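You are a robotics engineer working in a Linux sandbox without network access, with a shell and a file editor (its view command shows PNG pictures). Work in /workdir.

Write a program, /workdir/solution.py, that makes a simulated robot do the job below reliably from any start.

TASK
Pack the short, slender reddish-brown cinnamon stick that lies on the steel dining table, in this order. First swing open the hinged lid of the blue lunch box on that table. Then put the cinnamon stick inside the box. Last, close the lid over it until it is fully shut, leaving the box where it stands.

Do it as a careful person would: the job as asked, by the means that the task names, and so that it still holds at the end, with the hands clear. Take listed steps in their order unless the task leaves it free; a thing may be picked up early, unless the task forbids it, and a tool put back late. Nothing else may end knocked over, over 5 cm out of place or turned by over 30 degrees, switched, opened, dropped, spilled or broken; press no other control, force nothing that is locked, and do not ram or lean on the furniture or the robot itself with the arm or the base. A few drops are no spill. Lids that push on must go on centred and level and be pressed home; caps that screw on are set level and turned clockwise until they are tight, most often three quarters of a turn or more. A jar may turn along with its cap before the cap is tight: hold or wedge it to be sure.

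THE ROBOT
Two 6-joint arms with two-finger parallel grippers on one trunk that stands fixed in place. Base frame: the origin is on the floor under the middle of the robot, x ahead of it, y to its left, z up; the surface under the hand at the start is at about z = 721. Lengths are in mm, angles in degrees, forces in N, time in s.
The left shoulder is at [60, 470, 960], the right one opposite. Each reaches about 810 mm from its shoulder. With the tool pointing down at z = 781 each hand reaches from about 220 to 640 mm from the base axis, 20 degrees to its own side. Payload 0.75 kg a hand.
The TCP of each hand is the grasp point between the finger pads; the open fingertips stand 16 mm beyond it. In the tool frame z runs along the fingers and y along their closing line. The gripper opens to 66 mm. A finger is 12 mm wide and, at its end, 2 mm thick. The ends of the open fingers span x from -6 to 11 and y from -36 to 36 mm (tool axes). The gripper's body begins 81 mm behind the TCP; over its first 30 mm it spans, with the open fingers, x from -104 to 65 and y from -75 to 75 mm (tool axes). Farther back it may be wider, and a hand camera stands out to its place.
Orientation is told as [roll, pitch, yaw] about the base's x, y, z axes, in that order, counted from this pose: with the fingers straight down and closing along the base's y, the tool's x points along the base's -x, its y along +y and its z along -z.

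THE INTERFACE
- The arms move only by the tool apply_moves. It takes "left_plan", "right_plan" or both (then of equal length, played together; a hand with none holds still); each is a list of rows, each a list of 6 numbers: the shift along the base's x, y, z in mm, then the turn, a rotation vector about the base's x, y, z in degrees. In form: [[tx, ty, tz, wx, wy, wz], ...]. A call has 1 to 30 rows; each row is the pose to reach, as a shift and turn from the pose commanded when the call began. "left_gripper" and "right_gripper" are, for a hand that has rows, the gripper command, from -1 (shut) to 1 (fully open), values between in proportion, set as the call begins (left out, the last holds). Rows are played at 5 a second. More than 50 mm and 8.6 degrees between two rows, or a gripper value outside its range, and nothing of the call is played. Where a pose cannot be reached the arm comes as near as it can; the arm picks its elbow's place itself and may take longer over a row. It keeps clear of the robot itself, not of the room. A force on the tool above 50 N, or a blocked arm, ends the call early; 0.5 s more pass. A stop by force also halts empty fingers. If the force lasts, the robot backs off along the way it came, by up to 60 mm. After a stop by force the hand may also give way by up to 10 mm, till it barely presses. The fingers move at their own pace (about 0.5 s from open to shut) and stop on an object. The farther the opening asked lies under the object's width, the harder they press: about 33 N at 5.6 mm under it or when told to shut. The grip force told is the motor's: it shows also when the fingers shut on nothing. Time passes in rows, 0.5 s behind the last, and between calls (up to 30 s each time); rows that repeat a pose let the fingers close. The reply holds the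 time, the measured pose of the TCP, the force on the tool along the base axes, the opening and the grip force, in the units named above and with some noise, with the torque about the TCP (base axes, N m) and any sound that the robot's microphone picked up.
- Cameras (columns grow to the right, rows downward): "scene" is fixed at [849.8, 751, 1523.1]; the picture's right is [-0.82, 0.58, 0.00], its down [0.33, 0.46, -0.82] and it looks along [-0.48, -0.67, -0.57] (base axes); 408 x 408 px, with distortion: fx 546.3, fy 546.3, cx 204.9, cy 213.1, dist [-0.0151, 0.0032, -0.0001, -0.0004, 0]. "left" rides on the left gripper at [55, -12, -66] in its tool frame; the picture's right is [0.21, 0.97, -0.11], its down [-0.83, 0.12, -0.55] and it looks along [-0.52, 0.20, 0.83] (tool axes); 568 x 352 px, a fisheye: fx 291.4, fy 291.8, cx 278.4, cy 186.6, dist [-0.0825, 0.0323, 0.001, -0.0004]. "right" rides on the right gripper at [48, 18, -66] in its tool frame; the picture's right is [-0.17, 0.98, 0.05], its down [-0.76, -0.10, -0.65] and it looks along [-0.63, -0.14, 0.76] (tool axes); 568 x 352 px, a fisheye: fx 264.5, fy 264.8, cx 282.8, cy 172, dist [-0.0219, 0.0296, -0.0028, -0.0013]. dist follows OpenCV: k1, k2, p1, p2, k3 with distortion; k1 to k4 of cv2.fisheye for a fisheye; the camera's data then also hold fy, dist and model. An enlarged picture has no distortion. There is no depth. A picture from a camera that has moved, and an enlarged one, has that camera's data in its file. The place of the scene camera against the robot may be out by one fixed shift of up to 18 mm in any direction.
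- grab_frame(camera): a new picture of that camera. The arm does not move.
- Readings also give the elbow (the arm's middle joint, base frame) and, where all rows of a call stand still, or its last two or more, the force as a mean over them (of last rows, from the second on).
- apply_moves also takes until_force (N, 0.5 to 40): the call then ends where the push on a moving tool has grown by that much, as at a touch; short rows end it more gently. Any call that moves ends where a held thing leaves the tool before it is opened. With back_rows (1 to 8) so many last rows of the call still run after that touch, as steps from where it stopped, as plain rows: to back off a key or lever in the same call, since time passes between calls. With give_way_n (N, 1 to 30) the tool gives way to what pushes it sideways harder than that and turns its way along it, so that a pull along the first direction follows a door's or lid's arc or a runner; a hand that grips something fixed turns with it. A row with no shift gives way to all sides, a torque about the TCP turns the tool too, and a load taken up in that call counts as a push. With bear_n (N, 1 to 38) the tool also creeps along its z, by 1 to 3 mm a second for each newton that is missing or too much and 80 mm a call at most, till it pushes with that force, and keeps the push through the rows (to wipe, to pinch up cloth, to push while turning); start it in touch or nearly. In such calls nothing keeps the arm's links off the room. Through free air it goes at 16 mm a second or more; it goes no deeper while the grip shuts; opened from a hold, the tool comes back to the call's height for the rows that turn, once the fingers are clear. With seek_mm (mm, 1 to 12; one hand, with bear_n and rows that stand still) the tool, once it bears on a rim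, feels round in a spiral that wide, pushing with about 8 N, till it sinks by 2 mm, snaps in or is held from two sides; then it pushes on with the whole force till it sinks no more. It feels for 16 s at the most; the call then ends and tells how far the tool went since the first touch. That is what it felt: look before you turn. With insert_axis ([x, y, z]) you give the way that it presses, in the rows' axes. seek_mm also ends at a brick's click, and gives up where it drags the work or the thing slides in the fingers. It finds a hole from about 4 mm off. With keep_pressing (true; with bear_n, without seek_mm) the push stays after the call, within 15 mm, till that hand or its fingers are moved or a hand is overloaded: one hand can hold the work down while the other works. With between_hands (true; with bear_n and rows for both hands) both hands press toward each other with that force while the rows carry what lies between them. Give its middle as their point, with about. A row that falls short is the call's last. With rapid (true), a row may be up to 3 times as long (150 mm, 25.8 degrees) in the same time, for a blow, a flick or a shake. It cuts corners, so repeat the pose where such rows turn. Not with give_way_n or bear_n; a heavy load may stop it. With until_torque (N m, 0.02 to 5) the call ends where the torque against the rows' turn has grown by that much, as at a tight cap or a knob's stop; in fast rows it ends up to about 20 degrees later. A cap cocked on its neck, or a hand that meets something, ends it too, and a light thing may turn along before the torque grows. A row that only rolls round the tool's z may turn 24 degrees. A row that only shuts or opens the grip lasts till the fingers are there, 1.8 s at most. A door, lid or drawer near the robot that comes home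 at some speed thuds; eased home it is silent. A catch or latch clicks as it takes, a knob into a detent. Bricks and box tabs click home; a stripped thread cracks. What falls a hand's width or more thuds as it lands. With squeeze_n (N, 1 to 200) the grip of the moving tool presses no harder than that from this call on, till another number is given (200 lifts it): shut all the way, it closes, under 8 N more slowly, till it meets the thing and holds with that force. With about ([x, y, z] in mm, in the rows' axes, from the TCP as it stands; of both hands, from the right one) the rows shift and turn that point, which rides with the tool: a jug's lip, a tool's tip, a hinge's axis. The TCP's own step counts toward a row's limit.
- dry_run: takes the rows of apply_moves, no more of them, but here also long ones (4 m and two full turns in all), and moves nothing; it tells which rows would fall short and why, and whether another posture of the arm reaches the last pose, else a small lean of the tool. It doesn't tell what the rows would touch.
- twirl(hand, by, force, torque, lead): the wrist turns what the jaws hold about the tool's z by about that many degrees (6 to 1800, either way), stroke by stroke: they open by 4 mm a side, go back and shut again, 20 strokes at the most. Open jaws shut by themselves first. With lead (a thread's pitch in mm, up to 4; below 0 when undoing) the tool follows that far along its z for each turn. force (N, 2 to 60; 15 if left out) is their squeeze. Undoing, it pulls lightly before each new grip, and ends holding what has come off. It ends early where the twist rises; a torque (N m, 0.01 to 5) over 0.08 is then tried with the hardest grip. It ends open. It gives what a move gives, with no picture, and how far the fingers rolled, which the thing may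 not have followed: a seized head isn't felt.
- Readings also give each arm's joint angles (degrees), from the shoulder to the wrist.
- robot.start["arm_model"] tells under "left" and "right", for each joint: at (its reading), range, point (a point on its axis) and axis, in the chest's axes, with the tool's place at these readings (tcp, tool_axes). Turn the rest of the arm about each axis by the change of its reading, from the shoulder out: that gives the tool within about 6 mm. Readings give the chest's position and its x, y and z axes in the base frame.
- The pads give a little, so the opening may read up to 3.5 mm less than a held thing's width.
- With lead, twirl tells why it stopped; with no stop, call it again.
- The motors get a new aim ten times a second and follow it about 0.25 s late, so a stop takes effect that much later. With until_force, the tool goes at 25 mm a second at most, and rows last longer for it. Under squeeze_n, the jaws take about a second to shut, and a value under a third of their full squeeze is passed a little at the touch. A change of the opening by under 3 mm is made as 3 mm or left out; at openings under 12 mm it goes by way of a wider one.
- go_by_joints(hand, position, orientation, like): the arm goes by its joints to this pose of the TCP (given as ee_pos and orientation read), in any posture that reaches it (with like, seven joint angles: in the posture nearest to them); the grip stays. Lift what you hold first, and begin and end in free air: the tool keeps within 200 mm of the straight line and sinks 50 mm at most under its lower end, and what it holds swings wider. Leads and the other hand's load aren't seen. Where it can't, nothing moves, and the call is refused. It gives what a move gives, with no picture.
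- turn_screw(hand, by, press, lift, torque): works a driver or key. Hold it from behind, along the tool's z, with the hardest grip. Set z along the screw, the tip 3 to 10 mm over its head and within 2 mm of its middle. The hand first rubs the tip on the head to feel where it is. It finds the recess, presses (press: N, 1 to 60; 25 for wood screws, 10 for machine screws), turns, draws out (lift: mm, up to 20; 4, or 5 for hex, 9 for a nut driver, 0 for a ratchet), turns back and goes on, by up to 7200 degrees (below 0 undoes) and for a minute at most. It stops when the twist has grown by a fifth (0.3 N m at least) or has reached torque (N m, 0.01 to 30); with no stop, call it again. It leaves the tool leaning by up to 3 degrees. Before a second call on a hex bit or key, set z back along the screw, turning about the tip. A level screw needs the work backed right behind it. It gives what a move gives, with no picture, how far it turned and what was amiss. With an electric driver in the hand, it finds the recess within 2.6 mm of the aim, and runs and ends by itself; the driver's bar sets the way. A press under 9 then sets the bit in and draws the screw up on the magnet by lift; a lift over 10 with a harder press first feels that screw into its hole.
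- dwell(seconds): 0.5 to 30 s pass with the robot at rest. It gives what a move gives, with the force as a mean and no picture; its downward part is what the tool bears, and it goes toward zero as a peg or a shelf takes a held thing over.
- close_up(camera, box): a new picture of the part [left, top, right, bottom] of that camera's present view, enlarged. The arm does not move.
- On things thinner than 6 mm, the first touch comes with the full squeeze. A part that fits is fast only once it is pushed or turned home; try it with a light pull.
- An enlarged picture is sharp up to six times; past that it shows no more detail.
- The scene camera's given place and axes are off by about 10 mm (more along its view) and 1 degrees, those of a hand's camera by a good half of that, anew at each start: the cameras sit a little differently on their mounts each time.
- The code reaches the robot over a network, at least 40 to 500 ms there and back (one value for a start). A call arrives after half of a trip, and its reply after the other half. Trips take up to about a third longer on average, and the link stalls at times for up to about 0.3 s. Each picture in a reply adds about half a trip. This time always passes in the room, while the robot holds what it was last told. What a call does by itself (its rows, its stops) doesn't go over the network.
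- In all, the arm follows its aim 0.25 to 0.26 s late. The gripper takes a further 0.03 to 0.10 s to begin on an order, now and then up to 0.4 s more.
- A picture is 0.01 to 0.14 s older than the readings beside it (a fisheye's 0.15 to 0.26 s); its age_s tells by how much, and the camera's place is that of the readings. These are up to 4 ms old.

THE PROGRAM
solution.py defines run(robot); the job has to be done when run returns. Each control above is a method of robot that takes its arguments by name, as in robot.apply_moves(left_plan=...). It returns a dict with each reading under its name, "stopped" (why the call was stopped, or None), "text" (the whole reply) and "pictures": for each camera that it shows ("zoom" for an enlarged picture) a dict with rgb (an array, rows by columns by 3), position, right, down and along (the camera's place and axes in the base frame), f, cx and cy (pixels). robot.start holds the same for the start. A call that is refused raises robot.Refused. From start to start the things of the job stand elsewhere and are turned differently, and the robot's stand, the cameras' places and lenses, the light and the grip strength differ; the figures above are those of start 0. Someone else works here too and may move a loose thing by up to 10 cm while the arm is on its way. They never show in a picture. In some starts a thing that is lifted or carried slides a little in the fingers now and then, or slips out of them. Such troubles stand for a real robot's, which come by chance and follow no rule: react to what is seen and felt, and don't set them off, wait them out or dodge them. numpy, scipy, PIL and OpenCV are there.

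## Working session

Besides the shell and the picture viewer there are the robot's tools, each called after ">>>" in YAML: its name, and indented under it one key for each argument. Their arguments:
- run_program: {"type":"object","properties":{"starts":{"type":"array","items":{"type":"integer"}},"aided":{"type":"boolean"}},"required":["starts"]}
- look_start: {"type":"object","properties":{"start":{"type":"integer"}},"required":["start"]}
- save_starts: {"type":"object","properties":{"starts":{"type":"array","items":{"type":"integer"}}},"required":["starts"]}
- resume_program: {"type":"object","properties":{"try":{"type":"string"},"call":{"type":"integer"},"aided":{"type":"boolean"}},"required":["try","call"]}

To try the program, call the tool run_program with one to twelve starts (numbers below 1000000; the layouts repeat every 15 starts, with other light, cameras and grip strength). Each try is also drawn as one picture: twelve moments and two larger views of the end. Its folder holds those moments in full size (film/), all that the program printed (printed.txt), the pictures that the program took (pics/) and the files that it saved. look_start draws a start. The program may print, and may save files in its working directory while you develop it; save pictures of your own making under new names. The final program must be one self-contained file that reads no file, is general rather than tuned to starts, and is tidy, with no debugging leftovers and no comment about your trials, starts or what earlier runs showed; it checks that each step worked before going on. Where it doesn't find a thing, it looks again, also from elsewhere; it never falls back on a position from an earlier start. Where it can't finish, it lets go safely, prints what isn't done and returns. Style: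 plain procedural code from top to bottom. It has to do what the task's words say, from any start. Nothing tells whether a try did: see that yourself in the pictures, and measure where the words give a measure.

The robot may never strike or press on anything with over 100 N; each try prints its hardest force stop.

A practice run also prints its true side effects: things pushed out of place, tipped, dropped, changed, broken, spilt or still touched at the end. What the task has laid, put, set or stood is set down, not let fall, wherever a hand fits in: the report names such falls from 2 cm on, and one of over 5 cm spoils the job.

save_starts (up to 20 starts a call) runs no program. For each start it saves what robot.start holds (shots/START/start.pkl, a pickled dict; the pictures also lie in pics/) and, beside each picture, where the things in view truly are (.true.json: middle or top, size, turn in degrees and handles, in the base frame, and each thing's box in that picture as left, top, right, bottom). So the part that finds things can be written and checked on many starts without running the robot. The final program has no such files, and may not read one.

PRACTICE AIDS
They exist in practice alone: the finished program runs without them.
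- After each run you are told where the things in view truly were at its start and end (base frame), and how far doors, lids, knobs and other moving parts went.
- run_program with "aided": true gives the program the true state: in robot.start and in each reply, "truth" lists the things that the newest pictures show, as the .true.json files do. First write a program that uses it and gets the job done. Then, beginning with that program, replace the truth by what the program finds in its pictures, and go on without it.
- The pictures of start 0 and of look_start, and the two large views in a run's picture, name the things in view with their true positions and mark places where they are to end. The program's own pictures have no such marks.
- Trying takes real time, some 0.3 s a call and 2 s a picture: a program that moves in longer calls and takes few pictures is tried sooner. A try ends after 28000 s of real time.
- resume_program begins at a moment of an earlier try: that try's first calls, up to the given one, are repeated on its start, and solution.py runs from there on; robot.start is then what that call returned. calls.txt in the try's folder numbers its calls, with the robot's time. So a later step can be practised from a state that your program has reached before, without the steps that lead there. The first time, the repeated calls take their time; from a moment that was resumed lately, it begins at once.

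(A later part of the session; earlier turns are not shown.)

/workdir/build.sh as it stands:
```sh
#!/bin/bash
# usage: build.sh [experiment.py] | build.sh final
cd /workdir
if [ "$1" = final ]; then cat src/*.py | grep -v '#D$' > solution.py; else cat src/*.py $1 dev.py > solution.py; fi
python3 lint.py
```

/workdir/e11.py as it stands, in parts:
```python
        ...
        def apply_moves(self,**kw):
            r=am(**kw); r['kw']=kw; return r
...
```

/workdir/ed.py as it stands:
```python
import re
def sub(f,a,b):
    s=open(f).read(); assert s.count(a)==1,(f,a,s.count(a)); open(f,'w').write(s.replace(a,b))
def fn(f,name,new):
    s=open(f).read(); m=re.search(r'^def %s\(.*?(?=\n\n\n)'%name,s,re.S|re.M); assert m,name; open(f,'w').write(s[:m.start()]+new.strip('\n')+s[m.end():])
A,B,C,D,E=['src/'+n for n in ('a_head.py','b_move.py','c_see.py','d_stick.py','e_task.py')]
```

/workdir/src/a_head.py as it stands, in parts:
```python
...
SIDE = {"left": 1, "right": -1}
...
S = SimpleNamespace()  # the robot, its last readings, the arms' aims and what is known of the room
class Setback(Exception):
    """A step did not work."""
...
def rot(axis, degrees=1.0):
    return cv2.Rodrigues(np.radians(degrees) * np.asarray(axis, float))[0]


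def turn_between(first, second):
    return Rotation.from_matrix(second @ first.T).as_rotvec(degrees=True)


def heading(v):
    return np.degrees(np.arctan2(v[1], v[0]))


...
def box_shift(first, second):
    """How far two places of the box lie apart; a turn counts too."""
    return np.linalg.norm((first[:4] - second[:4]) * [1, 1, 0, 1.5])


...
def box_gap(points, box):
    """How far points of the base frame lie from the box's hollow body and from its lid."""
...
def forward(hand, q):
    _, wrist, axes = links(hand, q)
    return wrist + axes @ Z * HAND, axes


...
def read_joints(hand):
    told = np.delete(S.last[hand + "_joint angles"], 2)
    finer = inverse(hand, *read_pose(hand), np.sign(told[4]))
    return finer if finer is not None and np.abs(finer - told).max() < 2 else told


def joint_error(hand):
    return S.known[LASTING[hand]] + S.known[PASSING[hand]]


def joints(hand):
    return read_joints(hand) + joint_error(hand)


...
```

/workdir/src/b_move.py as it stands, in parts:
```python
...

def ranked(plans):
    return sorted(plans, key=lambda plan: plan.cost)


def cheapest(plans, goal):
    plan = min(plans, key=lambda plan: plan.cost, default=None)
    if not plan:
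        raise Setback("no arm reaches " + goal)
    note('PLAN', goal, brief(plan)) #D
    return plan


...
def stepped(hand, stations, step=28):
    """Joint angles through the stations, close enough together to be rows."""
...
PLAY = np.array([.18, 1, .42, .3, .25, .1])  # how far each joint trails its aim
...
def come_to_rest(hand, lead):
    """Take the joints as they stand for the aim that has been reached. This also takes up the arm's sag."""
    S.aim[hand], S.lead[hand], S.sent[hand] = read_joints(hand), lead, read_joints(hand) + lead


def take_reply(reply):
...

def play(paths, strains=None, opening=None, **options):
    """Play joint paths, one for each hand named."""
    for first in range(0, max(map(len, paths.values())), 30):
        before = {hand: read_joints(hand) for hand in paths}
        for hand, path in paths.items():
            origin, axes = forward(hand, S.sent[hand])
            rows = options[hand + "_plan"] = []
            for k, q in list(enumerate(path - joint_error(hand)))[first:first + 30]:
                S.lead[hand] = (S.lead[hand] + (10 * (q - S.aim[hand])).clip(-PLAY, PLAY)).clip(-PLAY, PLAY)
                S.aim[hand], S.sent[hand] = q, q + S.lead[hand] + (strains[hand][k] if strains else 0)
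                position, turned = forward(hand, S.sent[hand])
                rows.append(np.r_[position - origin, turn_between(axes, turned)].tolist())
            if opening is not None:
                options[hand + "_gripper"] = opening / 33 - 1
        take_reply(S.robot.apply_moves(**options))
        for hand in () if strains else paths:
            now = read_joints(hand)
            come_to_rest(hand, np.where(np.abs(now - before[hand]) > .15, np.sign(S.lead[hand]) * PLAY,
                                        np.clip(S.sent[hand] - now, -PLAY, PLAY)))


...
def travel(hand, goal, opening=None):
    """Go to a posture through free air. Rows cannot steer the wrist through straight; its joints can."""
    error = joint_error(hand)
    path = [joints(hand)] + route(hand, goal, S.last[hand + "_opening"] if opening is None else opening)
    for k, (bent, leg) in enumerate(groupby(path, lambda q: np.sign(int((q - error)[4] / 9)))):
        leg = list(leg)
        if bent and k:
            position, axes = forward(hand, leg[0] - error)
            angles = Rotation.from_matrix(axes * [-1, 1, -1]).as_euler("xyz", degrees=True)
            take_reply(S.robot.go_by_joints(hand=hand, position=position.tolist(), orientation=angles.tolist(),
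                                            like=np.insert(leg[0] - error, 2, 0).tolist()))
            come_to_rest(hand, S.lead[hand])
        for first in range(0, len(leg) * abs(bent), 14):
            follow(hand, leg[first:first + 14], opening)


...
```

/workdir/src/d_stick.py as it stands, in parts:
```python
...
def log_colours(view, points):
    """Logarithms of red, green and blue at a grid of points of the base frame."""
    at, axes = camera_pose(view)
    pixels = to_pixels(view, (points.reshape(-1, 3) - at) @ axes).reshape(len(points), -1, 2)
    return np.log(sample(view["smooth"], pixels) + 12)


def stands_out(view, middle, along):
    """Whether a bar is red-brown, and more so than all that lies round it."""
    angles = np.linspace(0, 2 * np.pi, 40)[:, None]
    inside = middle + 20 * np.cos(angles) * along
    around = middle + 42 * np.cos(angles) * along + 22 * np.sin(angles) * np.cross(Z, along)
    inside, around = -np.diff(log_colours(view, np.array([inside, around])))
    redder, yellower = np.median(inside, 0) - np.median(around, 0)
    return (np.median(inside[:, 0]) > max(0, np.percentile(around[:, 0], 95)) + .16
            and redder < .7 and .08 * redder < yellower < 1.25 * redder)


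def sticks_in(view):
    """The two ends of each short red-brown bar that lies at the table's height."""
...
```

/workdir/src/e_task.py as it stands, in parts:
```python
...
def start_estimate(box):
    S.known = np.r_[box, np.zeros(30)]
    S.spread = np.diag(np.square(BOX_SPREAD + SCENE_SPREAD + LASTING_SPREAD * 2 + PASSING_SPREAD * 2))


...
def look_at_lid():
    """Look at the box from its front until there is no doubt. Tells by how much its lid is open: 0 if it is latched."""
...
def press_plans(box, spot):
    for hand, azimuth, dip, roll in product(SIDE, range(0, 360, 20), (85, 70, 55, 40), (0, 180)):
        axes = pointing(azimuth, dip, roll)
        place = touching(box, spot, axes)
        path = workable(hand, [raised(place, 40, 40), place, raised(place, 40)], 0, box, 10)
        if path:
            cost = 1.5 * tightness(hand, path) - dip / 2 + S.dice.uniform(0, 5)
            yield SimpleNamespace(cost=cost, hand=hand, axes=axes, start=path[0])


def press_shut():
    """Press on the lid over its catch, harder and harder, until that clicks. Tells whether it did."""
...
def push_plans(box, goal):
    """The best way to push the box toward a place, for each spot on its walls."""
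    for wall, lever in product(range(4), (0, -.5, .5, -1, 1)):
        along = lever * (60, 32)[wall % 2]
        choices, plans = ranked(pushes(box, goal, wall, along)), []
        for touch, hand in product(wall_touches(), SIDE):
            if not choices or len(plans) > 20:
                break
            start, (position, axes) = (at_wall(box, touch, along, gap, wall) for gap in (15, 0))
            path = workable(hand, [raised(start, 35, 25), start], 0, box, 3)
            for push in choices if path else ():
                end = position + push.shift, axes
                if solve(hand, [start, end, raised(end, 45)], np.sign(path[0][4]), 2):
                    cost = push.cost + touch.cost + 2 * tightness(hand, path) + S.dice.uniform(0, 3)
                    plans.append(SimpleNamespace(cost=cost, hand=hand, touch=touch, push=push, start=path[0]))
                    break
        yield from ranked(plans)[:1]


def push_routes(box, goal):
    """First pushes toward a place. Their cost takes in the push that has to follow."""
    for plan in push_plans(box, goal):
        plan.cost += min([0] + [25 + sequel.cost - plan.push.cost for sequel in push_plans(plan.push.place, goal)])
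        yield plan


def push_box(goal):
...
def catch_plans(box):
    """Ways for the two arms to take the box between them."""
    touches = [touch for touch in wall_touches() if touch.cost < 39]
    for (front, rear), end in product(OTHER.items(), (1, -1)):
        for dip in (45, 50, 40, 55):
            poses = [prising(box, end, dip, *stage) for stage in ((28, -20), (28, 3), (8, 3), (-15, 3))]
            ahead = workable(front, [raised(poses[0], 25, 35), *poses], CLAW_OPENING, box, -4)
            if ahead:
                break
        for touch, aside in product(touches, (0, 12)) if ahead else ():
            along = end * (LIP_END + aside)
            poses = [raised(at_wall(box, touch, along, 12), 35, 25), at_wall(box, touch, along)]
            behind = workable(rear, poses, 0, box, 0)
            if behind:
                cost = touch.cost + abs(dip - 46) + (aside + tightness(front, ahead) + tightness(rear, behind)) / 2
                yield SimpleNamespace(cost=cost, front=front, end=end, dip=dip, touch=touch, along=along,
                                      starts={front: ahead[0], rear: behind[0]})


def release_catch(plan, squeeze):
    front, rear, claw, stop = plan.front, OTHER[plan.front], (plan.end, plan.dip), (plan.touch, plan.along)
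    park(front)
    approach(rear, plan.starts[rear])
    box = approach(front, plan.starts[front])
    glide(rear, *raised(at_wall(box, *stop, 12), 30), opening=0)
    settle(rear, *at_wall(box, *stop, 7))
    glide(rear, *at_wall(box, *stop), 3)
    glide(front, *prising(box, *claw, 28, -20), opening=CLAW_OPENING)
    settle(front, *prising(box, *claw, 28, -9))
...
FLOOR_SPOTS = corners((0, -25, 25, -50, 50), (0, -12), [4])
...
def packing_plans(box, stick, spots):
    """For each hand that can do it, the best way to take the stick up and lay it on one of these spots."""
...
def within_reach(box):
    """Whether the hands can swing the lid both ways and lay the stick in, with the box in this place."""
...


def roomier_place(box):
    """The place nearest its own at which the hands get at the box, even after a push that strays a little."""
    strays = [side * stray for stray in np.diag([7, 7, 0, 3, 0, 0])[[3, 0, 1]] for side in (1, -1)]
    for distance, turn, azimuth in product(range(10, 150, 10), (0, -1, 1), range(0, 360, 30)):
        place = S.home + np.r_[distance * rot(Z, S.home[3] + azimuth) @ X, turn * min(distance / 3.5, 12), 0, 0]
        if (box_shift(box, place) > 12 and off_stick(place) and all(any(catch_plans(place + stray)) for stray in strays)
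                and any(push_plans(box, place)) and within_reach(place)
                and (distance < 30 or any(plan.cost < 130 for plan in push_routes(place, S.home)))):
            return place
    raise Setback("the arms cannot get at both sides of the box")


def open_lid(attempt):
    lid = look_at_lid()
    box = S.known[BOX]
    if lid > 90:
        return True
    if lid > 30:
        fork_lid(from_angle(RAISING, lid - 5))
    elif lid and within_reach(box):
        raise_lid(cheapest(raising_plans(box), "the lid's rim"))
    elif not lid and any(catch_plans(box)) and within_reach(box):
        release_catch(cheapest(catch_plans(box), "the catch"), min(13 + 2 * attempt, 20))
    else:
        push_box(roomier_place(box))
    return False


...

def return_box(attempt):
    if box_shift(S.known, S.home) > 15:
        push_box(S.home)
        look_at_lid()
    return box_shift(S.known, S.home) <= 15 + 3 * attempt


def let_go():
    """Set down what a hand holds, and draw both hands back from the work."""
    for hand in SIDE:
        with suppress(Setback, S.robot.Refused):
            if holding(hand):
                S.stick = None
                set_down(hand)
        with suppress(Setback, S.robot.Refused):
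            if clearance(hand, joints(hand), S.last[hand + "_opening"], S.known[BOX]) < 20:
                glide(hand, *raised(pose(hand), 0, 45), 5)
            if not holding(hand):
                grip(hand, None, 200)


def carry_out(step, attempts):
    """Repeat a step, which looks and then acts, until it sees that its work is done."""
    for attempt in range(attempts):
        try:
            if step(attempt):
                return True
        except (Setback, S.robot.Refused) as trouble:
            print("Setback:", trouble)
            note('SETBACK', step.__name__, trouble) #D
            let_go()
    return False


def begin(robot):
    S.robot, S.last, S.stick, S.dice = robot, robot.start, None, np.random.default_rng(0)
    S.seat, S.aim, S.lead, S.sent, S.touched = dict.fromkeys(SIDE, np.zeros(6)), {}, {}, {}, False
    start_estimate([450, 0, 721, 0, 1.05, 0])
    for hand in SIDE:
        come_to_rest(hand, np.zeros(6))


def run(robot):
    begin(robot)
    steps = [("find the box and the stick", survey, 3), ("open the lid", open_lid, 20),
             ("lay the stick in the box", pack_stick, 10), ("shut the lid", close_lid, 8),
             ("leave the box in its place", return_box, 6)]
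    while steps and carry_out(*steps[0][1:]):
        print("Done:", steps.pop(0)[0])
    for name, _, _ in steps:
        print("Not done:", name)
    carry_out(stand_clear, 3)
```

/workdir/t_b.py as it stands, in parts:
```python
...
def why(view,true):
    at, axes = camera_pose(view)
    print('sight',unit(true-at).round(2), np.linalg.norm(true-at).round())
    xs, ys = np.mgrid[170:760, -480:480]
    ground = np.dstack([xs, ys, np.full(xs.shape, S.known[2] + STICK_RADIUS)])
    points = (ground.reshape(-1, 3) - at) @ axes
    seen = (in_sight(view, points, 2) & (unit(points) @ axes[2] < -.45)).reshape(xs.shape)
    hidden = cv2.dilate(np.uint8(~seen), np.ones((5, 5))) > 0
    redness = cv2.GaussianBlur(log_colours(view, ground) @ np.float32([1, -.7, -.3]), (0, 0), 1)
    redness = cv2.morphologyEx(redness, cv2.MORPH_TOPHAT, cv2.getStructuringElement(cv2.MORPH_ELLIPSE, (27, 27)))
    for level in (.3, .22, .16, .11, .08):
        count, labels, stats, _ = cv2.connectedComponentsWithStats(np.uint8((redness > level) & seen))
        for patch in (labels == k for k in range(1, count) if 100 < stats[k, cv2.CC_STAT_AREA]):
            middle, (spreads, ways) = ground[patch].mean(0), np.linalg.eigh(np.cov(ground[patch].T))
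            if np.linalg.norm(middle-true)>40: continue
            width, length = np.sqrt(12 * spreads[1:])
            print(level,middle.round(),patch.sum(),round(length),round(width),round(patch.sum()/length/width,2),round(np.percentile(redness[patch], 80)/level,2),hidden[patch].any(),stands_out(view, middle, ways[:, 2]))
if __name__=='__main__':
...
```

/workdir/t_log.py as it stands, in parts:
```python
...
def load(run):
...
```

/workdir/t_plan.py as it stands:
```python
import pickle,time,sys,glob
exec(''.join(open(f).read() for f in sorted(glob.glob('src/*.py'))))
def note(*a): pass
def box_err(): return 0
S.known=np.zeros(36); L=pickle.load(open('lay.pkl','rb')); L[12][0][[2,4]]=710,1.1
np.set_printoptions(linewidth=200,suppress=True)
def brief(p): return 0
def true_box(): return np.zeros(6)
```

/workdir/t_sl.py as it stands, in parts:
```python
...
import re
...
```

```bash
cd /workdir && python3 t_sl.py 052_start179 052_start171 052_start174 052_start169 052_start172 052_start178 052_start109| cut -c1-220; cat t_n2.py
```

```text
052_start179
  [ 347 -172 157 -0 ] PLAN the box's wall  'cost': 35.0
   GOAL [-27.4 11.4 8.6] 1 -32 [-30.4 11.3 6.6] (-25, 56, 0, 0, 8)
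  [ 314 -159 165 -0 ] PLAN the catch  'cost': 17.0
  [ 316 -157 165 2.6 ] PLAN the lid's rim  'cost': 38.0
  [ 314 -158 165 105 ] PLAN the stick  'cost': 5.0
  [ 314 -158 165 105 ] PLAN the lid's rim  'cost': 4.0
  [ 314 -158 165 2.6 ] PLAN the lid's top  'cost': -42.0
   PRESS 8
   SETBACK return_box no arm reaches the box's wall
   SETBACK return_box no arm reaches the box's wall
   SETBACK return_box no arm reaches the box's wall
   SETBACK return_box no arm reaches the box's wall
   SETBACK return_box no arm reaches the box's wall
   SETBACK return_box no arm reaches the box's wall
  [ 314 -158 165 -0 ]
052_start171
  [ 349 107 -87 -0 ] PLAN the box's wall  'cost': 56.0
   GOAL [36 -18.8 -0.1] 1 0 [0.9 -20 0] (0, 42, 0, 0, 8)
  [ 350 86 -88 -0 ] PLAN the box's wall  'cost': 24.0
   GOAL [35.7 1.9 0.6] 2 0 [36 1.2 0] (0, 80, 0, 1, 9)
  [ 393 88 -88 -0 ] PLAN the catch  'cost': 50.0
   SETBACK open_lid stopped in row 2 (right hand): the force on the tool passed its limit at 50 N (the readings are from af
  [ 398 81 -92 -0 ] PLAN the catch  'cost': 26.0
   SETBACK open_lid stopped in row 3 (right hand): the force on the tool passed its limit at 50 N (the readings are from af
  [ 416 78 -100 2.6 ] PLAN the lid's rim  'cost': 23.0
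  [ 423 75 -100 105 ] PLAN the stick  'cost': 14.0
   SETBACK pack_stick the stick is not where it was
  [ 423 75 -100 105 ] PLAN the stick  'cost': 17.0
   SETBACK pack_stick the stick is not where it was
  [ 423 75 -100 105 ] PLAN the stick  'cost': 17.0
   SETBACK pack_stick the stick is not where it was
  [ 423 75 -100 105 ] PLAN the stick  'cost': 16.0
   SETBACK pack_stick the stick is not where it was
  [ 423 75 -100 105 ] PLAN the stick  'cost': 17.0
  [ 423 75 -100 105 ] PLAN the lid's rim  'cost': 5.0
  [ 425 77 -99 2.6 ] PLAN the lid's top  'cost': -42.0
   PRESS 32
  [ 425 77 -99 -0 ] PLAN the box's wall  'cost': 94.0
   GOAL [-71.3 28.3 11.7] 0 -30.0 [-65.8 3.4 12.5] (70, 56, 270, 0, 8)
  [ 363 82 -85 -0 ] PLAN the box's wall  'cost': 41.0
   GOAL [-8.5 22.2 -2.1] 3 16.0 [-1.4 23.3 -2.4] (0, 56, 0, 0, 8)
  [ 361 105 -88 -0 ]
052_start174
  [ 484 -109 167 -0 ] PLAN the box's wall  'cost': 93.0
   GOAL [-38.7 8.5 11.3] 1 -32 [-39.2 5.9 8] (-90, 56, 270, 10, 23)
  [ 434 -98 166 -0 ] PLAN the box's wall  'cost': 86.0
   GOAL [9.3 -1.4 11.7] 3 -32 [14.1 -2.9 2.9] (0, 56, 0, 0, 8)
  [ 452 -101 170 -0 ] PLAN the box's wall  'cost': 20.0
   GOAL [-4.2 -19.7 7.8] 2 -60 [-1.8 -20 7.6] (0, 42, 0, 0, 8)
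  [ 449 -122 180 -0 ] PLAN the catch  'cost': 16.0
   SETBACK open_lid row 1 steps farther than a row can; nothing moved
  [ 446 -117 -179 2.6 ] PLAN the lid's rim  'cost': 21.0
  [ 450 -132 -179 105 ] PLAN the stick  'cost': 10.0
  [ 450 -132 -179 105 ] PLAN the lid's rim  'cost': 1.0
  [ 450 -132 -179 2.6 ] PLAN the lid's top  'cost': -42.0
   PRESS 4
  [ 450 -132 -179 -0 ] PLAN the box's wall  'cost': 67.0
   GOAL [36.1 23 -14.2] 0 30.0 [0.9 32.8 -6.2] (0, 42, 0, 0, 8)
  [ 450 -97 174 -0 ] PLAN the box's wall  'cost': 35.0
   GOAL [35.4 -11.6 -6.7] 3 32 [35.5 -6 -7.3] (0, 56, 0, 0, 8)
  [ 488 -103 166 -0 ]
052_start169
  [ 555 -23 -93 -0 ] PLAN the box's wall  'cost': 177.0
   GOAL [-39.9 2.4 -11.5] 0 60 [-25.6 3.6 -9.8] (-135, 42, 180, 15, 67)
  [ 534 -9 -101 -0 ] PLAN the box's wall  'cost': 74.0
   GOAL [-16.9 -8.9 -2.7] 1 32 [-3.4 -14 -2.9] (45, 42, 0, 1, 8)
   SETBACK open_lid row 1 steps farther than a row can; nothing moved
  [ 534 -9 -101 -0 ] PLAN the box's wall  'cost': 70.0
   GOAL [-16.2 -8.7 -2.5] 1 32 [-2.5 -10.5 -2.2] (45, 42, 0, 1, 8)
  [ 532 -16 -103 -0 ] PLAN the catch  'cost': 57.0
  [ 535 -16 -109 2.5 ] PLAN the lid's rim  'cost': 16.0
  [ 538 -17 -110 105 ] PLAN the stick  'cost': 32.0
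  [ 538 -17 -110 105 ] PLAN the lid's rim  'cost': 8.0
  [ 538 -17 -109 2.6 ] PLAN the lid's top  'cost': -30.0
   PRESS 4
  [ 539 -17 -109 -0 ] PLAN the box's wall  'cost': 72.0
   GOAL [19.8 -4.5 17] 2 -60 [27.8 -7.4 10.9] (0, 42, 0, 0, 8)
  [ 566 -25 -98 -0 ]
052_start172
  [ 513 224 -66 -0 ] PLAN the box's wall  'cost': 64.0
   GOAL [-10.1 -89.4 12] 0 -30.0 [-54.1 -30.6 11.8] (70, 42, 270, 0, 8)
  [ 461 196 -51 -0 ] PLAN the box's wall  'cost': 38.0
   GOAL [42.9 -61.4 -2.4] 1 0 [46.9 -59.8 0] (0, 42, 90, -5, 8)
  [ 508 138 -52 -0 ] PLAN the catch  'cost': 25.0
  [ 513 128 -53 2.5 ] PLAN the lid's rim  'cost': 19.0
  [ 519 132 -53 105 ] PLAN the stick  'cost': 5.0
  [ 519 132 -53 105 ] PLAN the lid's rim  'cost': 6.0
  [ 520 133 -54 2.6 ] PLAN the lid's top  'cost': -42.0
   PRESS 12
  [ 519 133 -54 -0 ] PLAN the box's wall  'cost': 101.0
   GOAL [-4.5 92.5 -12.8] 3 16.0 [-45.6 72.7 -8.7] (-70, 42, 90, 0, 8)
  [ 473 201 -60 -0 ] PLAN the box's wall  'cost': 36.0
   GOAL [43.9 22.2 -6.1] 2 30.0 [42.9 20.2 -9] (0, 42, 0, 0, 8)
  [ 521 206 -75 -0 ] PLAN the box's wall  'cost': 102.0
   GOAL [-3.5 16 8.2] 3 -32 [-5.3 17.2 3.6] (-90, 56, 270, 10, 23)
  [ 513 231 -75 -0 ]
052_start178
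  [ 493 -138 -69 -0 ] PLAN the box's wall  'cost': 28.0
   GOAL [-7.4 18.6 5.7] 3 -32 [-8.4 19.9 4.4] (-45, 42, 0, -1, 8)
  [ 483 -120 -65 -0 ] PLAN the catch  'cost': 33.0
  [ 484 -114 -57 2.6 ] PLAN the lid's rim  'cost': 31.0
  [ 501 -114 -56 105 ] PLAN the stick  'cost': 6.0
  [ 504 -111 -56 105 ] PLAN the lid's rim  'cost': 6.0
  [ 507 -112 -57 2.6 ] PLAN the lid's top  'cost': -42.0
   PRESS 12
  [ 505 -113 -57 -0 ] PLAN the box's wall  'cost': 126.0
   GOAL [-7 -25.5 -13.2] 1 32 [13.1 -21.5 -5.1] (25, 56, 0, 0, 8)
  [ 519 -136 -64 -0 ] PLAN the box's wall  'cost': 111.0
   GOAL [-21.7 -2.8 -6.2] 0 60 [-18.5 -7.8 -7.6] (-165, 56, 0, 5, 52)
  [ 494 -141 -72 -0 ]
052_start109
  [ 555 -23 -93 -0 ] PLAN the box's wall  'cost': 173.0
   GOAL [-33.4 22.1 -11.5] 3 32 [2.6 25 -5.1] (0, 56, 0, 0, 8)
  [ 556 0 -98 -0 ] PLAN the box's wall  'cost': 161.0
   GOAL [-41.9 -21.5 -5.8] 1 32 [-5.9 -28.2 -5.8] (45, 42, 0, 1, 8)
  [ 550 -24 -103 -0 ] PLAN the box's wall  'cost': 184.0
   GOAL [-28.4 23.8 -1] 0 60 [-24.5 8.3 -9.8] (-135, 56, 0, 7, 49)
  [ 528 -12 -112 -0 ] PLAN the box's wall  'cost': 84.0
   GOAL [-6.7 13.8 8.5] 3 -32 [5.3 13.3 2.9] (0, 56, 0, 0, 8)
  [ 534 1 -109 -0 ] PLAN the catch  'cost': 39.0
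  [ 539 -1 -115 2.6 ] PLAN the lid's rim  'cost': 9.0
  [ 552 -4 -115 105 ] PLAN the stick  'cost': 34.0
  [ 553 -5 -116 105 ] PLAN the lid's rim  'cost': 7.0
  [ 555 -4 -115 2.6 ] PLAN the lid's top  'cost': -27.0
   PRESS 16
  [ 555 -4 -115 -0 ] PLAN the box's wall  'cost': 158.0
   GOAL [-2 -17.5 22] 1 -32 [-11 -26.6 5.8] (45, 56, 180, 1, 8)
  [ 547 -29 -111 -0 ] PLAN the box's wall  'cost': 133.0
   GOAL [6.1 7.5 18.5] 2 -60 [16.3 -5.5 6.5] (25, 42, 0, 0, 8)
  [ 562 -34 -105 -0 ] PLAN the box's wall  'cost': 107.0
   GOAL [-9.1 12.2 12.2] 3 -32 [3.5 13.9 2.9] (0, 56, 90, -5, 8)
  [ 564 -21 -102 -0 ]
from t_plan import *
S.dice=np.random.default_rng(0)
def go(box,goal):
    t=time.time(); q=cheapest(push_routes(box,goal),'w'); p=q.push
    print('   goal',(goal-S.home)[[0,1,3]].round(),'wall',p.wall,'along',round(p.along),'->',(p.place-S.home)[[0,1,3]].round(),q.hand,q.touch.how,'t',round(time.time()-t))
    return p.place
for k in map(int,sys.argv[1:]):
    box0,stick=L[k]; box=np.r_[box0[:5],0.]; S.stick=np.array(stick); S.home=box; P=list(catch_plans(box)); t=time.time(); print(k)
    while not (P and within_reach(box)): box=go(box,roomier_place(box)); P=list(catch_plans(box))
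    p=min(P,key=lambda p:p.cost); print('   catch',len(P),round(p.cost),p.touch.how,p.along,'raise',round(min(p.cost for p in raising_plans(box))),'t',round(time.time()-t),flush=True)
    S.stick=None
    for _ in range(4):
        if box_shift(box,S.home)>15: box=go(box,S.home)
```

```bash
cd /workdir && cat t_pop.py; ls runs | tail -50 | tr '\n' ' '; python3 t_pop.py 052 | cut -c1-250;  python3 t_pop.py 051 | cut -c1-250
```

```text
from t_plan import *
import re
for run in sorted(sum((glob.glob(f'runs/{a}_*') for a in sys.argv[1:]),[])):
    cur=None
    for l in open(run+'/log.txt'):
        if l.startswith('PLAN the catch'): cur=eval(l[l.index('{'):]); tr=[]
        m=re.search(r"T \[([^]]*)\]",l)
        if cur and m and 'release_catch' in l: tr.append(np.array(m.group(1).split(),float))
        if cur and l.startswith(('LID','SETBACK')):
            if tr:
                tr=np.array(tr); d=tr[-1]-tr[0]; loc=np.r_[d[:2],0]@rot(Z,tr[0,2])
                print(run[5:],'cost',cur['cost'],cur['front'][0],cur['end'],cur['dip'],cur['touch']['how'],cur['along'],'moved',loc[:2].round(),(d[2]+180)%360-180,'OK' if tr[-1,3]>1 else 'FAIL',l.strip()[:60] if 'SET' in l else '')
            cur=None
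045_start14 045_start4 045_start5 045_start6 045_start9 046_start103 046_start106 046_start109 046_start111 046_start112 046_start115 046_start117 046_start119 048_start151 048_start153 048_start154 048_start156 048_start157 048_start158 048_start159 048_start160 048_start161 048_start162 048_start163 048_start164 049_start109 049_start154 049_start156 049_start157 049_start159 049_start161 049_start163 049_start164 050_start3 051_start109 051_start154 051_start156 051_start157 051_start160 051_start162 051_start163 051_start164 052_start109 052_start169 052_start171 052_start172 052_start173 052_start174 052_start178 052_start179 052_start109 cost 39.0 l 1 40 (-70, 42, 270, 0, 8) 45 moved [0. 5.] -6.0 OK 
052_start169 cost 57.0 l 1 45 (-80, 42, 270, 19, 19) 45 moved [-1.  3.] -6.0 OK 
052_start171 cost 50.0 l 1 55 (-80, 56, 270, 12, 17) 33 moved [6. 7.] -4.0 FAIL SETBACK open_lid stopped in row 2 (right hand): the force on
052_start171 cost 26.0 l 1 50 (-70, 42, 270, 0, 8) 33 moved [ 2. 18.] -7.0 OK SETBACK open_lid stopped in row 3 (right hand): the force on
052_start172 cost 25.0 r 1 50 (70, 42, 90, 0, 8) 33 moved [11. -2.] -1.0 OK 
052_start173 cost 30.0 l -1 55 (-45, 42, 0, -1, 8) -33 moved [-3.  4.] 1.0 OK 
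052_start174 cost 16.0 l 1 45 (0, 42, 0, 0, 8) 33 moved [ 3. -5.] 1.0 OK SETBACK open_lid row 1 steps farther than a row can; nothing
052_start178 cost 33.0 r -1 45 (70, 42, 90, 0, 8) -45 moved [-5.  3.] 8.0 OK 
052_start179 cost 17.0 l 1 45 (25, 42, 0, 0, 8) 33 moved [-1. -2.] 0.0 OK 
051_start154 cost 33.0 l 1 55 (-70, 42, 270, 0, 8) 33 moved [ 4. -4.] -6.0 OK 
051_start156 cost 31.0 r 1 55 (70, 42, 90, 0, 8) 33 moved [ 3. -3.] 0.0 OK 
051_start157 cost 28.0 r 1 40 (70, 42, 90, 0, 8) 33 moved [ 3. -1.] -2.0 OK 
051_start160 cost 34.0 r -1 40 (70, 42, 90, 0, 8) -45 moved [1. 4.] 4.0 OK 
051_start162 cost 34.0 r -1 40 (70, 42, 90, 0, 8) -45 moved [1. 2.] 4.0 OK 
051_start163 cost 32.0 r -1 45 (70, 42, 90, 0, 8) -45 moved [0. 3.] 8.0 OK 
051_start164 cost 20.0 l 1 45 (45, 42, 0, 1, 8) 33 moved [0. 0.] -1.0 OK 
```

```bash
cd /workdir && cat dev.py | head -80; cat > t_f.py <<'EOF'
from t_log import *
for run in sorted(sum((glob.glob(f'runs/{a}_*') for a in sys.argv[1:]),[])):
    try: Lg=pickle.load(open(run+'/log.pkl','rb'))
    except Exception: continue
    cur=[]
    for n,kw,r,_,st in Lg+[('',{},{},0,0)]:
        if n=='apply_moves' and 'left_plan' in kw and 'right_plan' in kw: cur.append(r)
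        elif cur:
            print(run[5:],*['%s q2 %d q4 %d maxF %d |'%(h[0],cur[0][h+'_joint angles'][3],cur[0][h+'_joint angles'][5],max(np.linalg.norm(r[h+'_force']) for r in cur)) for h in SIDE],'STOP'*bool(cur[-1]['stopped']))
            cur=[]
EOF
python3 t_f.py 051 052
```

```text
# ================================================================ development harness
import pickle, traceback, time, sys
np.set_printoptions(suppress=True, linewidth=220)
LOG = []; TRUE = {}
def note(*a):
    with open('log.txt', 'a') as f: print(*[np.round(x, 1) if isinstance(x, np.ndarray) else round(float(x), 2) if isinstance(x, float) else x for x in a], file=f)
def brief(p): return {k: brief(v) if isinstance(v, SimpleNamespace) else np.round(v).tolist() if isinstance(v, (np.ndarray, float)) else v for k, v in vars(p).items() if k not in ('axes', 'path', 'gaps', 'starts', 'contact', 'thrust', 'tip')}
def true_box():
    l, b = TRUE.get('lunch box lid'), TRUE.get('lunch box')
    if not l or not b: return np.zeros(6)
    return np.r_[b['centre'][:2], TRUE.setdefault('z', b['foot_top_z'][0]), b['yaw'], TRUE.setdefault('s', b['size'][0] / 200), l['now']]
def box_err():
    e = S.known[:6] - true_box(); e[3] = (e[3] + 180) % 360 - 180; e[4] *= 100; return e
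def stick_err():
    t = TRUE.get('cinnamon quill')
    return S.stick.mean(0) - (t['centre'] if t else 0)
class Spy:
    def __init__(self, robot): self.r = robot; self.start = robot.start; self.Refused = robot.Refused; self.n = 0; self.see('start', {}, robot.start)
    def see(self, name, kw, r):
        LOG.append((name, kw, r, S.known.copy() if hasattr(S, 'known') else None, {k: pickle.dumps(v) for k, v in vars(S).items() if k not in ('robot', 'last')}))
        for t in r.get('truth', []):
            if 'tilt' in t or 'pivot' in t: TRUE[t['name']] = t
    def __getattr__(self, name):
        def call(**kw):
            r = getattr(self.r, name)(**kw); self.n += 1; self.see(name, kw, r)
            who = [f.name for f in traceback.extract_stack()[:-1] if f.name not in ('play', 'follow', 'run', 'job', '<module>', '<listcomp>')][-2:]
            if 'left_ee_pos' in r:
                keep = S.last; S.last = r; out = []
                for h in SIDE:
                    if h + '_plan' in kw or kw.get('hand') == h:
                        out += [h[0], np.int32(pose(h)[0].round()), 'e', pose(h)[0] - forward(h, S.aim[h] + joint_error(h))[0], 'q', np.int32(read_joints(h).round()), 'd5', (read_joints(h) - S.aim[h])[5], 'F', np.int32(r[h + '_force']), r[h + '_opening'], r[h + '_finger_force'] if r[h + '_finger_force'] > 1 else '']
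                S.last = keep
                extra = [x[:200] for x in r['text'].split('\n') if any(w in x.lower() for w in ('sound', 'heard', 'click', 'short', 'reach', 'thud'))]
                note('#%d' % self.n, '/'.join(who), *out, r['stopped'] or '', 'T', true_box()[[0, 1, 3, 5]], TRUE.get('lunch box', {}).get('tilt', ''), TRUE.get('cinnamon quill', {}).get('centre', '') if 'stick' in str(traceback.extract_stack()) else '', *extra)
            return r
        return call
job = globals().get('experiment') or run
def run(robot):
    t = time.process_time()
    try: job(Spy(robot))
    except Exception: note(traceback.format_exc()); print(traceback.format_exc()[-150:])
    finally: note('cpu', time.process_time() - t); pickle.dump(LOG, open('log.pkl', 'wb'))
051_start154 l q2 88 q4 27 maxF 39 | r q2 59 q4 -35 maxF 35 | 
051_start156 l q2 71 q4 -54 maxF 40 | r q2 46 q4 81 maxF 34 | 
051_start157 l q2 79 q4 -49 maxF 36 | r q2 49 q4 57 maxF 32 | 
051_start160 l q2 43 q4 31 maxF 36 | r q2 117 q4 -39 maxF 32 | 
051_start162 l q2 51 q4 34 maxF 36 | r q2 113 q4 -34 maxF 36 | 
051_start163 l q2 45 q4 -47 maxF 30 | r q2 119 q4 -25 maxF 35 | 
051_start164 l q2 50 q4 74 maxF 31 | r q2 139 q4 -50 maxF 26 | 
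052_start109 l q2 91 q4 -16 maxF 43 | r q2 43 q4 -58 maxF 33 | 
052_start169 l q2 83 q4 16 maxF 48 | r q2 45 q4 -54 maxF 46 | 
052_start171 l q2 114 q4 -24 maxF 32 | r q2 37 q4 59 maxF 46 | STOP
052_start171 l q2 116 q4 -28 maxF 41 | r q2 48 q4 -59 maxF 49 | STOP
052_start172 l q2 79 q4 -39 maxF 35 | r q2 49 q4 46 maxF 30 | 
052_start173 l q2 68 q4 49 maxF 21 | r q2 66 q4 61 maxF 38 | 
052_start174 l q2 50 q4 60 maxF 27 | r q2 114 q4 -46 maxF 28 | 
052_start178 l q2 47 q4 42 maxF 29 | r q2 121 q4 -27 maxF 38 | 
052_start179 l q2 57 q4 66 maxF 27 | r q2 143 q4 -48 maxF 30 | 
```

```bash
cd /workdir && grep -n "release_catch/bear" runs/052_start171/log.txt | sed 's/  */ /g' | sed 's/ d5 [-0-9.]*//g' | cut -c1-260
```

```text
77:#76 release_catch/bear l [321 54 770] e [-1.7 -1.3 -1.3] q [ 67 34 115 74 -24 -3] F [-20 6 0] 32.1 r [467 45 786] e [ 3.7 -4.8 3.4] q [ 44 66 38 34 59 -163] F [40 23 -6] 0.0 25.9 T [399. 85. -91. 0.] 4 
78:#77 release_catch/bear l [320 54 769] e [-1.9 -0.6 -1.7] q [ 68 34 113 84 -25 -14] F [-20 12 5] 32.0 r [467 43 785] e [ 3.8 -6.1 2.8] q [ 44 66 38 34 59 -163] F [25 10 -4] 0.0 25.6 T [399. 84. -92. 0.] 4 
79:#78 release_catch/bear l [320 53 768] e [-2.6 -0.3 -3.2] q [ 68 35 112 92 -26 -24] F [-24 12 5] 31.8 r [467 43 784] e [ 3.6 -7. 1.9] q [ 44 66 38 33 59 -163] F [24 6 -2] 0.0 26.1 T [399. 84. -92. -0.] 4 
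80:#79 release_catch/bear l [320 52 768] e [-2.7 -0.6 -3.3] q [ 69 35 109 103 -28 -36] F [-27 14 4] 31.6 r [466 42 786] e [ 3.1 -7.6 3.2] q [ 44 66 38 33 60 -163] F [ 6 -13 1] 0.0 25.7 T [399. 83. -92. 0.] 4 
81:#80 release_catch/bear l [320 53 768] e [-2.9 0.6 -4.3] q [ 69 36 107 110 -30 -45] F [-27 15 2] 31.6 r [466 41 784] e [ 3.3 -8.5 1.7] q [ 44 66 38 33 59 -163] F [41 20 1] 0.0 25.6 T [399. 83. -92. 0.1] 3 
82:#81 release_catch/bear l [320 52 769] e [-2.5 0.7 -3.2] q [ 70 36 105 116 -33 -51] F [-27 15 3] 32.0 r [467 40 784] e [ 3.8 -9.4 1.8] q [ 44 66 38 33 60 -162] F [18 -2 3] 0.0 25.6 T [399. 83. -92. 0.1] 4 
83:#82 release_catch/bear l [321 50 771] e [-1.7 -1.4 -1.3] q [ 70 37 103 119 -35 -55] F [ 2 -9 0] 32.0 r [469 39 787] e [ 5.9 -10.8 4.4] q [ 43 66 38 33 60 -162] F [-21 -20 2] 0.0 stopped in row 2 (right hand): the force on the tool passed its limit at 50 N (
119:#115 release_catch/bear l [323 52 770] e [-1.6 -1.6 -0.1] q [ 68 35 116 63 -29 5] F [-24 14 6] 32.1 1.2 r [471 21 776] e [ 5.1 -7.6 -3.9] q [ 38 65 49 -125 -60 -7] F [ 41 17 -10] 0.0 25.8 T [403. 78. -94. 0.] 2 
120:#116 release_catch/bear l [324 52 771] e [-0.8 -0.9 0.1] q [ 68 35 115 72 -28 -4] F [-22 14 8] 32.3 r [471 19 776] e [ 5.6 -10.2 -3.8] q [ 38 65 49 -125 -60 -7] F [12 -8 -5] 0.0 25.9 T [403. 80. -94. -0.] 3 
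121:#117 release_catch/bear l [326 53 770] e [ 1.2 0.9 -0.7] q [ 69 36 113 79 -29 -14] F [-25 16 8] 32.3 1.5 r [473 16 775] e [ 7.7 -13.4 -5.5] q [ 38 65 49 -125 -60 -7] F [33 5 -7] 0.0 25.6 T [405. 82. -93. -0.] 3 
122:#118 release_catch/bear l [330 54 771] e [ 5. 2.7 -0.5] q [ 69 36 111 89 -30 -25] F [-26 17 8] 32.1 r [476 11 774] e [ 10.7 -18.5 -5.8] q [ 37 65 49 -126 -61 -7] F [25 -6 -5] 0.0 25.5 T [411. 81. -96. -0.] 2 
123:#119 release_catch/bear l [332 55 771] e [ 7. 4.4 -0.5] q [ 69 36 109 96 -32 -34] F [-26 19 9] 31.8 r [478 8 774] e [ 12.7 -20.8 -5.9] q [ 37 65 49 -126 -61 -7] F [24 -8 -4] 0.0 26.0 T [414. 81. -97. -0.] 1 
124:#120 release_catch/bear l [331 55 771] e [ 6.7 5. -0.6] q [ 70 37 107 101 -34 -40] F [-27 20 9] 32.0 r [478 8 774] e [ 12.6 -20.8 -5.9] q [ 37 65 49 -126 -61 -7] F [24 -8 -4] 0.0 25.9 T [414. 81. -97. -0.] 1 
125:#121 release_catch/bear l [331 55 770] e [ 6.6 5.3 -1.3] q [ 70 37 105 106 -36 -47] F [-25 19 7] 31.8 r [478 8 774] e [ 12.6 -20.9 -5.9] q [ 37 65 49 -126 -61 -7] F [25 -8 -4] 0.0 26.3 T [414. 81. -97. -0.] 1 
126:#122 release_catch/bear l [331 55 770] e [ 6.5 5.9 -1.2] q [ 71 38 103 111 -39 -53] F [-26 20 8] 31.8 r [478 8 774] e [ 12.6 -20.9 -5.9] q [ 37 65 49 -126 -61 -7] F [25 -9 -3] 0.0 25.6 T [414. 81. -97. -0.] 1 
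127:#123 release_catch/bear l [331 55 771] e [ 6.9 6.3 -0.8] q [ 71 39 101 115 -41 -58] F [-25 21 7] 32.1 r [478 8 774] e [ 12.4 -21.2 -5.9] q [ 37 65 49 -126 -61 -7] F [25 -9 -4] 0.0 25.5 T [414. 82. -98. 0.1] 2 
128:#124 release_catch/bear l [331 53 773] e [6.8 4.7 1.2] q [ 71 40 99 117 -43 -61] F [-27 21 10] 32.1 r [478 8 774] e [ 12.6 -21.4 -6.2] q [ 37 65 49 -126 -61 -7] F [25 -9 -4] 0.0 26.1 T [414. 82. -97. 0.1] 3 
129:#125 release_catch/bear l [331 51 774] e [6.8 3.9 2.5] q [ 72 40 97 120 -47 -65] F [-27 22 12] 32.1 r [478 7 774] e [ 12.8 -21.7 -6. ] q [ 37 65 49 -126 -61 -7] F [ 25 -10 -3] 0.0 25.9 T [413. 81. -97. 0.1] 4 
130:#126 release_catch/bear l [331 51 775] e [6.8 3.6 3.4] q [ 72 41 95 122 -49 -68] F [-28 22 14] 32.1 r [478 7 774] e [ 12.8 -21.9 -5.8] q [ 37 65 49 -126 -61 -7] F [ 25 -10 -2] 0.0 25.4 T [414. 81. -97. 0.3] 5 
131:#127 release_catch/bear l [332 52 774] e [7.9 5.8 2.3] q [ 72 43 93 124 -52 -73] F [-26 22 17] 31.6 r [479 7 774] e [ 13.2 -22.1 -5.8] q [ 37 65 49 -126 -61 -7] F [30 -7 -4] 0.0 25.5 T [415. 81. -98. 3.6] 1 
132:#128 release_catch/bear l [332 51 775] e [8. 5.4 3.1] q [ 73 44 90 125 -55 -76] F [-27 22 20] 31.3 r [479 7 774] e [ 13.3 -22.1 -5.8] q [ 37 65 49 -126 -61 -7] F [31 -5 -4] 0.0 25.4 T [415. 81. -98. 4.2] 1 
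133:#129 release_catch/bear l [333 50 775] e [8.3 4.8 4. ] q [ 73 45 88 126 -58 -80] F [-26 22 22] 30.8 r [479 6 774] e [ 13.4 -22.7 -6.5] q [ 37 65 49 -126 -61 -7] F [48 5 -6] 0.0 25.7 T [416. 80. -99. 4.8] 1 
134:#130 release_catch/bear l [332 49 776] e [7.7 4.1 4.7] q [ 73 45 88 126 -59 -80] F [ 0 -2 0] 32.0 r [480 5 774] e [ 14. -23.9 -6.2] q [ 36 64 50 -126 -61 -7] F [-17 -12 2] 0.0 stopped in row 3 (right hand): the force on the tool passed its limit at 50 N (t
```

```bash
cd /workdir && cp -r src /tmp/src_bak4 && cat > /tmp/e1.py <<'EOF'
import sys; sys.path.insert(0,'/workdir')
from ed import *
fn(B,'play','''
def play(paths, strains=None, opening=None, **options):
    """Play joint paths, one for each hand named."""
    before = {hand: read_joints(hand) for hand in paths}
    for hand, path in paths.items():
        origin, axes = forward(hand, S.sent[hand])
        rows = options[hand + "_plan"] = []
        for k, q in enumerate(path - joint_error(hand)):
            S.lead[hand] = (S.lead[hand] + (10 * (q - S.aim[hand])).clip(-PLAY, PLAY)).clip(-PLAY, PLAY)
            S.aim[hand], S.sent[hand] = q, q + S.lead[hand] + (strains[hand][k] if strains else 0)
            position, turned = forward(hand, S.sent[hand])
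            rows.append(np.r_[position - origin, turn_between(axes, turned)].tolist())
        if opening is not None:
            options[hand + "_gripper"] = opening / 33 - 1
    take_reply(S.robot.apply_moves(**options))
    for hand in () if strains else paths:
        now = read_joints(hand)
        come_to_rest(hand, np.where(np.abs(now - before[hand]) > .15, np.sign(S.lead[hand]) * PLAY,
                                    np.clip(S.sent[hand] - now, -PLAY, PLAY)))
''')
fn(B,'follow','''
def follow(hand, path, opening=None, rows=24):
    """Play a path in legs of so many rows, each from where the joints have got to."""
    while path:
        path = stepped(hand, [joints(hand), path[0]]) + path[1:]
        leg, path = path[:rows], path[rows:]
        play({hand: leg + leg[-1:]}, opening=opening)
''')
sub(B,'''        for first in range(0, len(leg) * abs(bent), 14):
            follow(hand, leg[first:first + 14], opening)
''','''        if bent:
            follow(hand, leg, opening, 14)
''')
sub(B,'''def ranked(plans):''','''def whim():
    """A random part of a plan's cost. It grows with each setback, so that other plans get their turn."""
    return S.dice.uniform(0, 3 + 6 * S.setbacks)


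def ranked(plans):''')
s=open(E).read().replace('S.dice.uniform(0, 3)','whim()').replace('S.dice.uniform(0, 5)','whim()'); open(E,'w').write(s)
sub(E,'''                yield SimpleNamespace(cost=cost, front=front''','''                yield SimpleNamespace(cost=cost + whim(), front=front''')
sub(E,'''    for attempt in range(attempts):
        try:''','''    S.setbacks = 0
    for attempt in range(attempts):
        try:''')
sub(E,'''            let_go()
''','''            S.setbacks += 1
            let_go()
''')
sub(E,'''def release_catch(plan, squeeze):
''','''def release_catch(plan):
    """Squeeze the box between the hands, harder with each try, and twist the claw until the catch gives."""
    squeeze, S.catch_tries = min(14 + 3 * S.catch_tries, 20), S.catch_tries + 1
''')
sub(E,''', "the catch"), min(13 + 2 * attempt, 20))''',''', "the catch"))''')
sub(E,'def open_lid(attempt):','def open_lid(_):')
fn(E,'return_box','''
def return_box(attempt):
    if box_shift(S.known, S.home) <= 15 + 3 * attempt:
        return True
    push_box(S.home)
    if look_at_lid():
        press_shut()
    return False
''')
sub(E,'return_box, 6)','return_box, 9)')
fn(E,'begin','''
def begin(robot):
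    S.robot, S.last, S.dice = robot, robot.start, np.random.default_rng(0)
    S.stick, S.touched, S.catch_tries = None, False, 0
    S.seat, S.aim, S.lead, S.sent = dict.fromkeys(SIDE, np.zeros(6)), {}, {}, {}
    start_estimate([450, 0, 721, 0, 1.05, 0])
    for hand in SIDE:
        come_to_rest(hand, np.zeros(6))
''')
s=open(E).read().replace('for gap in (15, 0))','for gap in (11, 0))'); open(E,'w').write(s)
sub(E,'''                and (distance < 30 or any(plan.cost < 130 for plan in push_routes(place, S.home)))):''','''                and (distance < 20 or any(plan.cost < 130 for plan in push_routes(beyond, S.home)))):''')
sub(E,'''        if (box_shift(box, place) > 12''','''        beyond = place + (place - S.home) * 6 / distance
        if (box_shift(box, place) > 12''')
fn(D,'stands_out','''
def stands_out(view, middle, along):
    """Whether a bar is red-brown, and more so than all that lies round it (than most, where the stick is expected)."""
    share = 65 if S.stick is not None and np.linalg.norm(middle - S.stick.mean(0)) < 25 else 95
    angles = np.linspace(0, 2 * np.pi, 40)[:, None]
    inside = middle + 20 * np.cos(angles) * along
    around = middle + 42 * np.cos(angles) * along + 22 * np.sin(angles) * np.cross(Z, along)
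    inside, around = -np.diff(log_colours(view, np.array([inside, around])))
    redder, yellower = np.median(inside, 0) - np.median(around, 0)
    return (np.median(inside[:, 0]) > max(0, np.percentile(around[:, 0], share)) + .16
            and redder < .7 and .08 * redder < yellower < 1.25 * redder)
''')
EOF
python3 /tmp/e1.py && echo "S.setbacks=0" >> t_plan.py && ./build.sh && (python3 t_n2.py 14 6 13 & python3 t_n2.py 4 7 9 > /tmp/o2; wait; cat /tmp/o2)
```

```text
14
   goal [-18.   8.   6.] wall 1 along -32 -> [-20.   8.   4.] right (-25, 56, 270, 4, 8) t 0
   catch 173 22 (25, 42, 0, 0, 8) 33 raise 41 t 13
   goal [0. 0. 0.] wall 3 along 32 -> [0. 0. 0.] right (-70, 56, 90, 0, 8) t 1
6
   goal [ 36. -18.   0.] wall 2 along 0 -> [36.  2.  0.] left (0, 80, 180, -1, 8) t 7
   catch 1 61 (-80, 42, 270, 19, 19) 45 raise 33 t 30
   goal [0. 0. 0.] wall 0 along 0 -> [0. 0. 0.] left (60, 42, 0, 2, 8) t 0
13
   goal [ 3. 20.  6.] wall 3 along -32 -> [-7. 17.  4.] right (-25, 42, 0, 0, 8) t 1
   catch 3 34 (70, 42, 90, 0, 8) -45 raise 27 t 18
   goal [0. 0. 0.] wall 1 along 32 -> [0. 0. 0.] left (0, 56, 0, 0, 8) t 0
4
   goal [-34.  22. -11.] wall 0 along 60 -> [-34.   6. -13.] right (-135, 56, 180, 7, 50) t 2
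   catch 15 30 (-70, 42, 270, 0, 8) 33 raise 13 t 20
   goal [0. 0. 0.] wall 2 along -60 -> [-0. -0.  0.] right (0, 42, 0, 0, 8) t 1
7
   goal [ -9. -90.  12.] wall 0 along -30 -> [-51. -29.  11.] left (70, 42, 270, 0, 8) t 3
   goal [ -9. -90.  12.] wall 1 along 0 -> [ -9. -88.  11.] left (0, 42, 90, -5, 8) t 1
   catch 68 27 (70, 42, 90, 0, 8) 33 raise 17 t 74
   goal [0. 0. 0.] wall 3 along 16 -> [-50. -21.   3.] right (-60, 42, 90, 1, 8) t 4
   goal [0. 0. 0.] wall 2 along 0 -> [-4.  3.  3.] left (0, 42, 0, 0, 8) t 1
9
   goal [-39.   9.  11.] wall 1 along -32 -> [-43.   6.   9.] right (-90, 56, 270, 10, 23) t 1
   catch 247 17 (0, 42, 0, 0, 8) 33 raise 23 t 14
   goal [0. 0. 0.] wall 3 along 32 -> [0. 0. 0.] right (0, 56, 0, 0, 8) t 1
```

```bash
cd /workdir && cat > t_mc.py <<'EOF'
from t_plan import *
S.dice=np.random.default_rng(0)
def go(box,goal):
    return cheapest(push_routes(box,goal),'w').push.place+np.r_[rng.normal(0,3,2),0,rng.normal(0,2.5),0,0]
def layout(k):
    global rng
    rng=np.random.default_rng(k)
    while 1:
        x,y=rng.uniform(340,580),rng.uniform(-220,230)
        if np.hypot(x,y)>590: continue
        box=np.array([x,y,rng.uniform(710,728),heading([x,y])-90+rng.uniform(-95,95),rng.uniform(.97,1.135),0])
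        m=np.array([rng.uniform(245,420),rng.uniform(-260,230),box[2]+6]); st=m+np.outer([-28,28],rot(Z,rng.uniform(0,180))@X)
        if box_gap(st,box).min()>50 and np.linalg.norm(m[:2]-box[:2])<300: return box,st
if __name__=='__main__':
  for k in map(int,sys.argv[1:]):
    box,S.stick=layout(k); S.home=box; out=[k,box[[0,1,3]].round(),round(box[4],2),S.stick.mean(0)[:2].round()]; t=time.time()
    try:
        n=0
        while not (any(catch_plans(box)) and within_reach(box)):
            n+=1
            if n>8: raise Setback('LOOP')
            g=roomier_place(box); box=go(box,g); out+=['push',(box-S.home)[[0,1,3]].round()]
        out+=['catch',round(min(p.cost for p in catch_plans(box)))]
        if not packing_plans(np.r_[box[:5],105],S.stick,FLOOR_SPOTS): out+=['handover']
        if not any(press_plans(box,[0,-46,72])): out+=['NOPRESS']
        S.stick=None
        for a in range(8):
            if box_shift(box,S.home)>15+3*a: box=go(box,S.home); out+=['b']
        out+=[round(box_shift(box,S.home))]
    except Setback as e: out+=['FAIL',e,round(box_shift(box,S.home))]
    print(*out,'t',round(time.time()-t),flush=True)
EOF
nohup python3 t_mc.py $(seq 0 39) > mc1.txt 2>&1 &
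sleep 1
```

```text
(no output)
```

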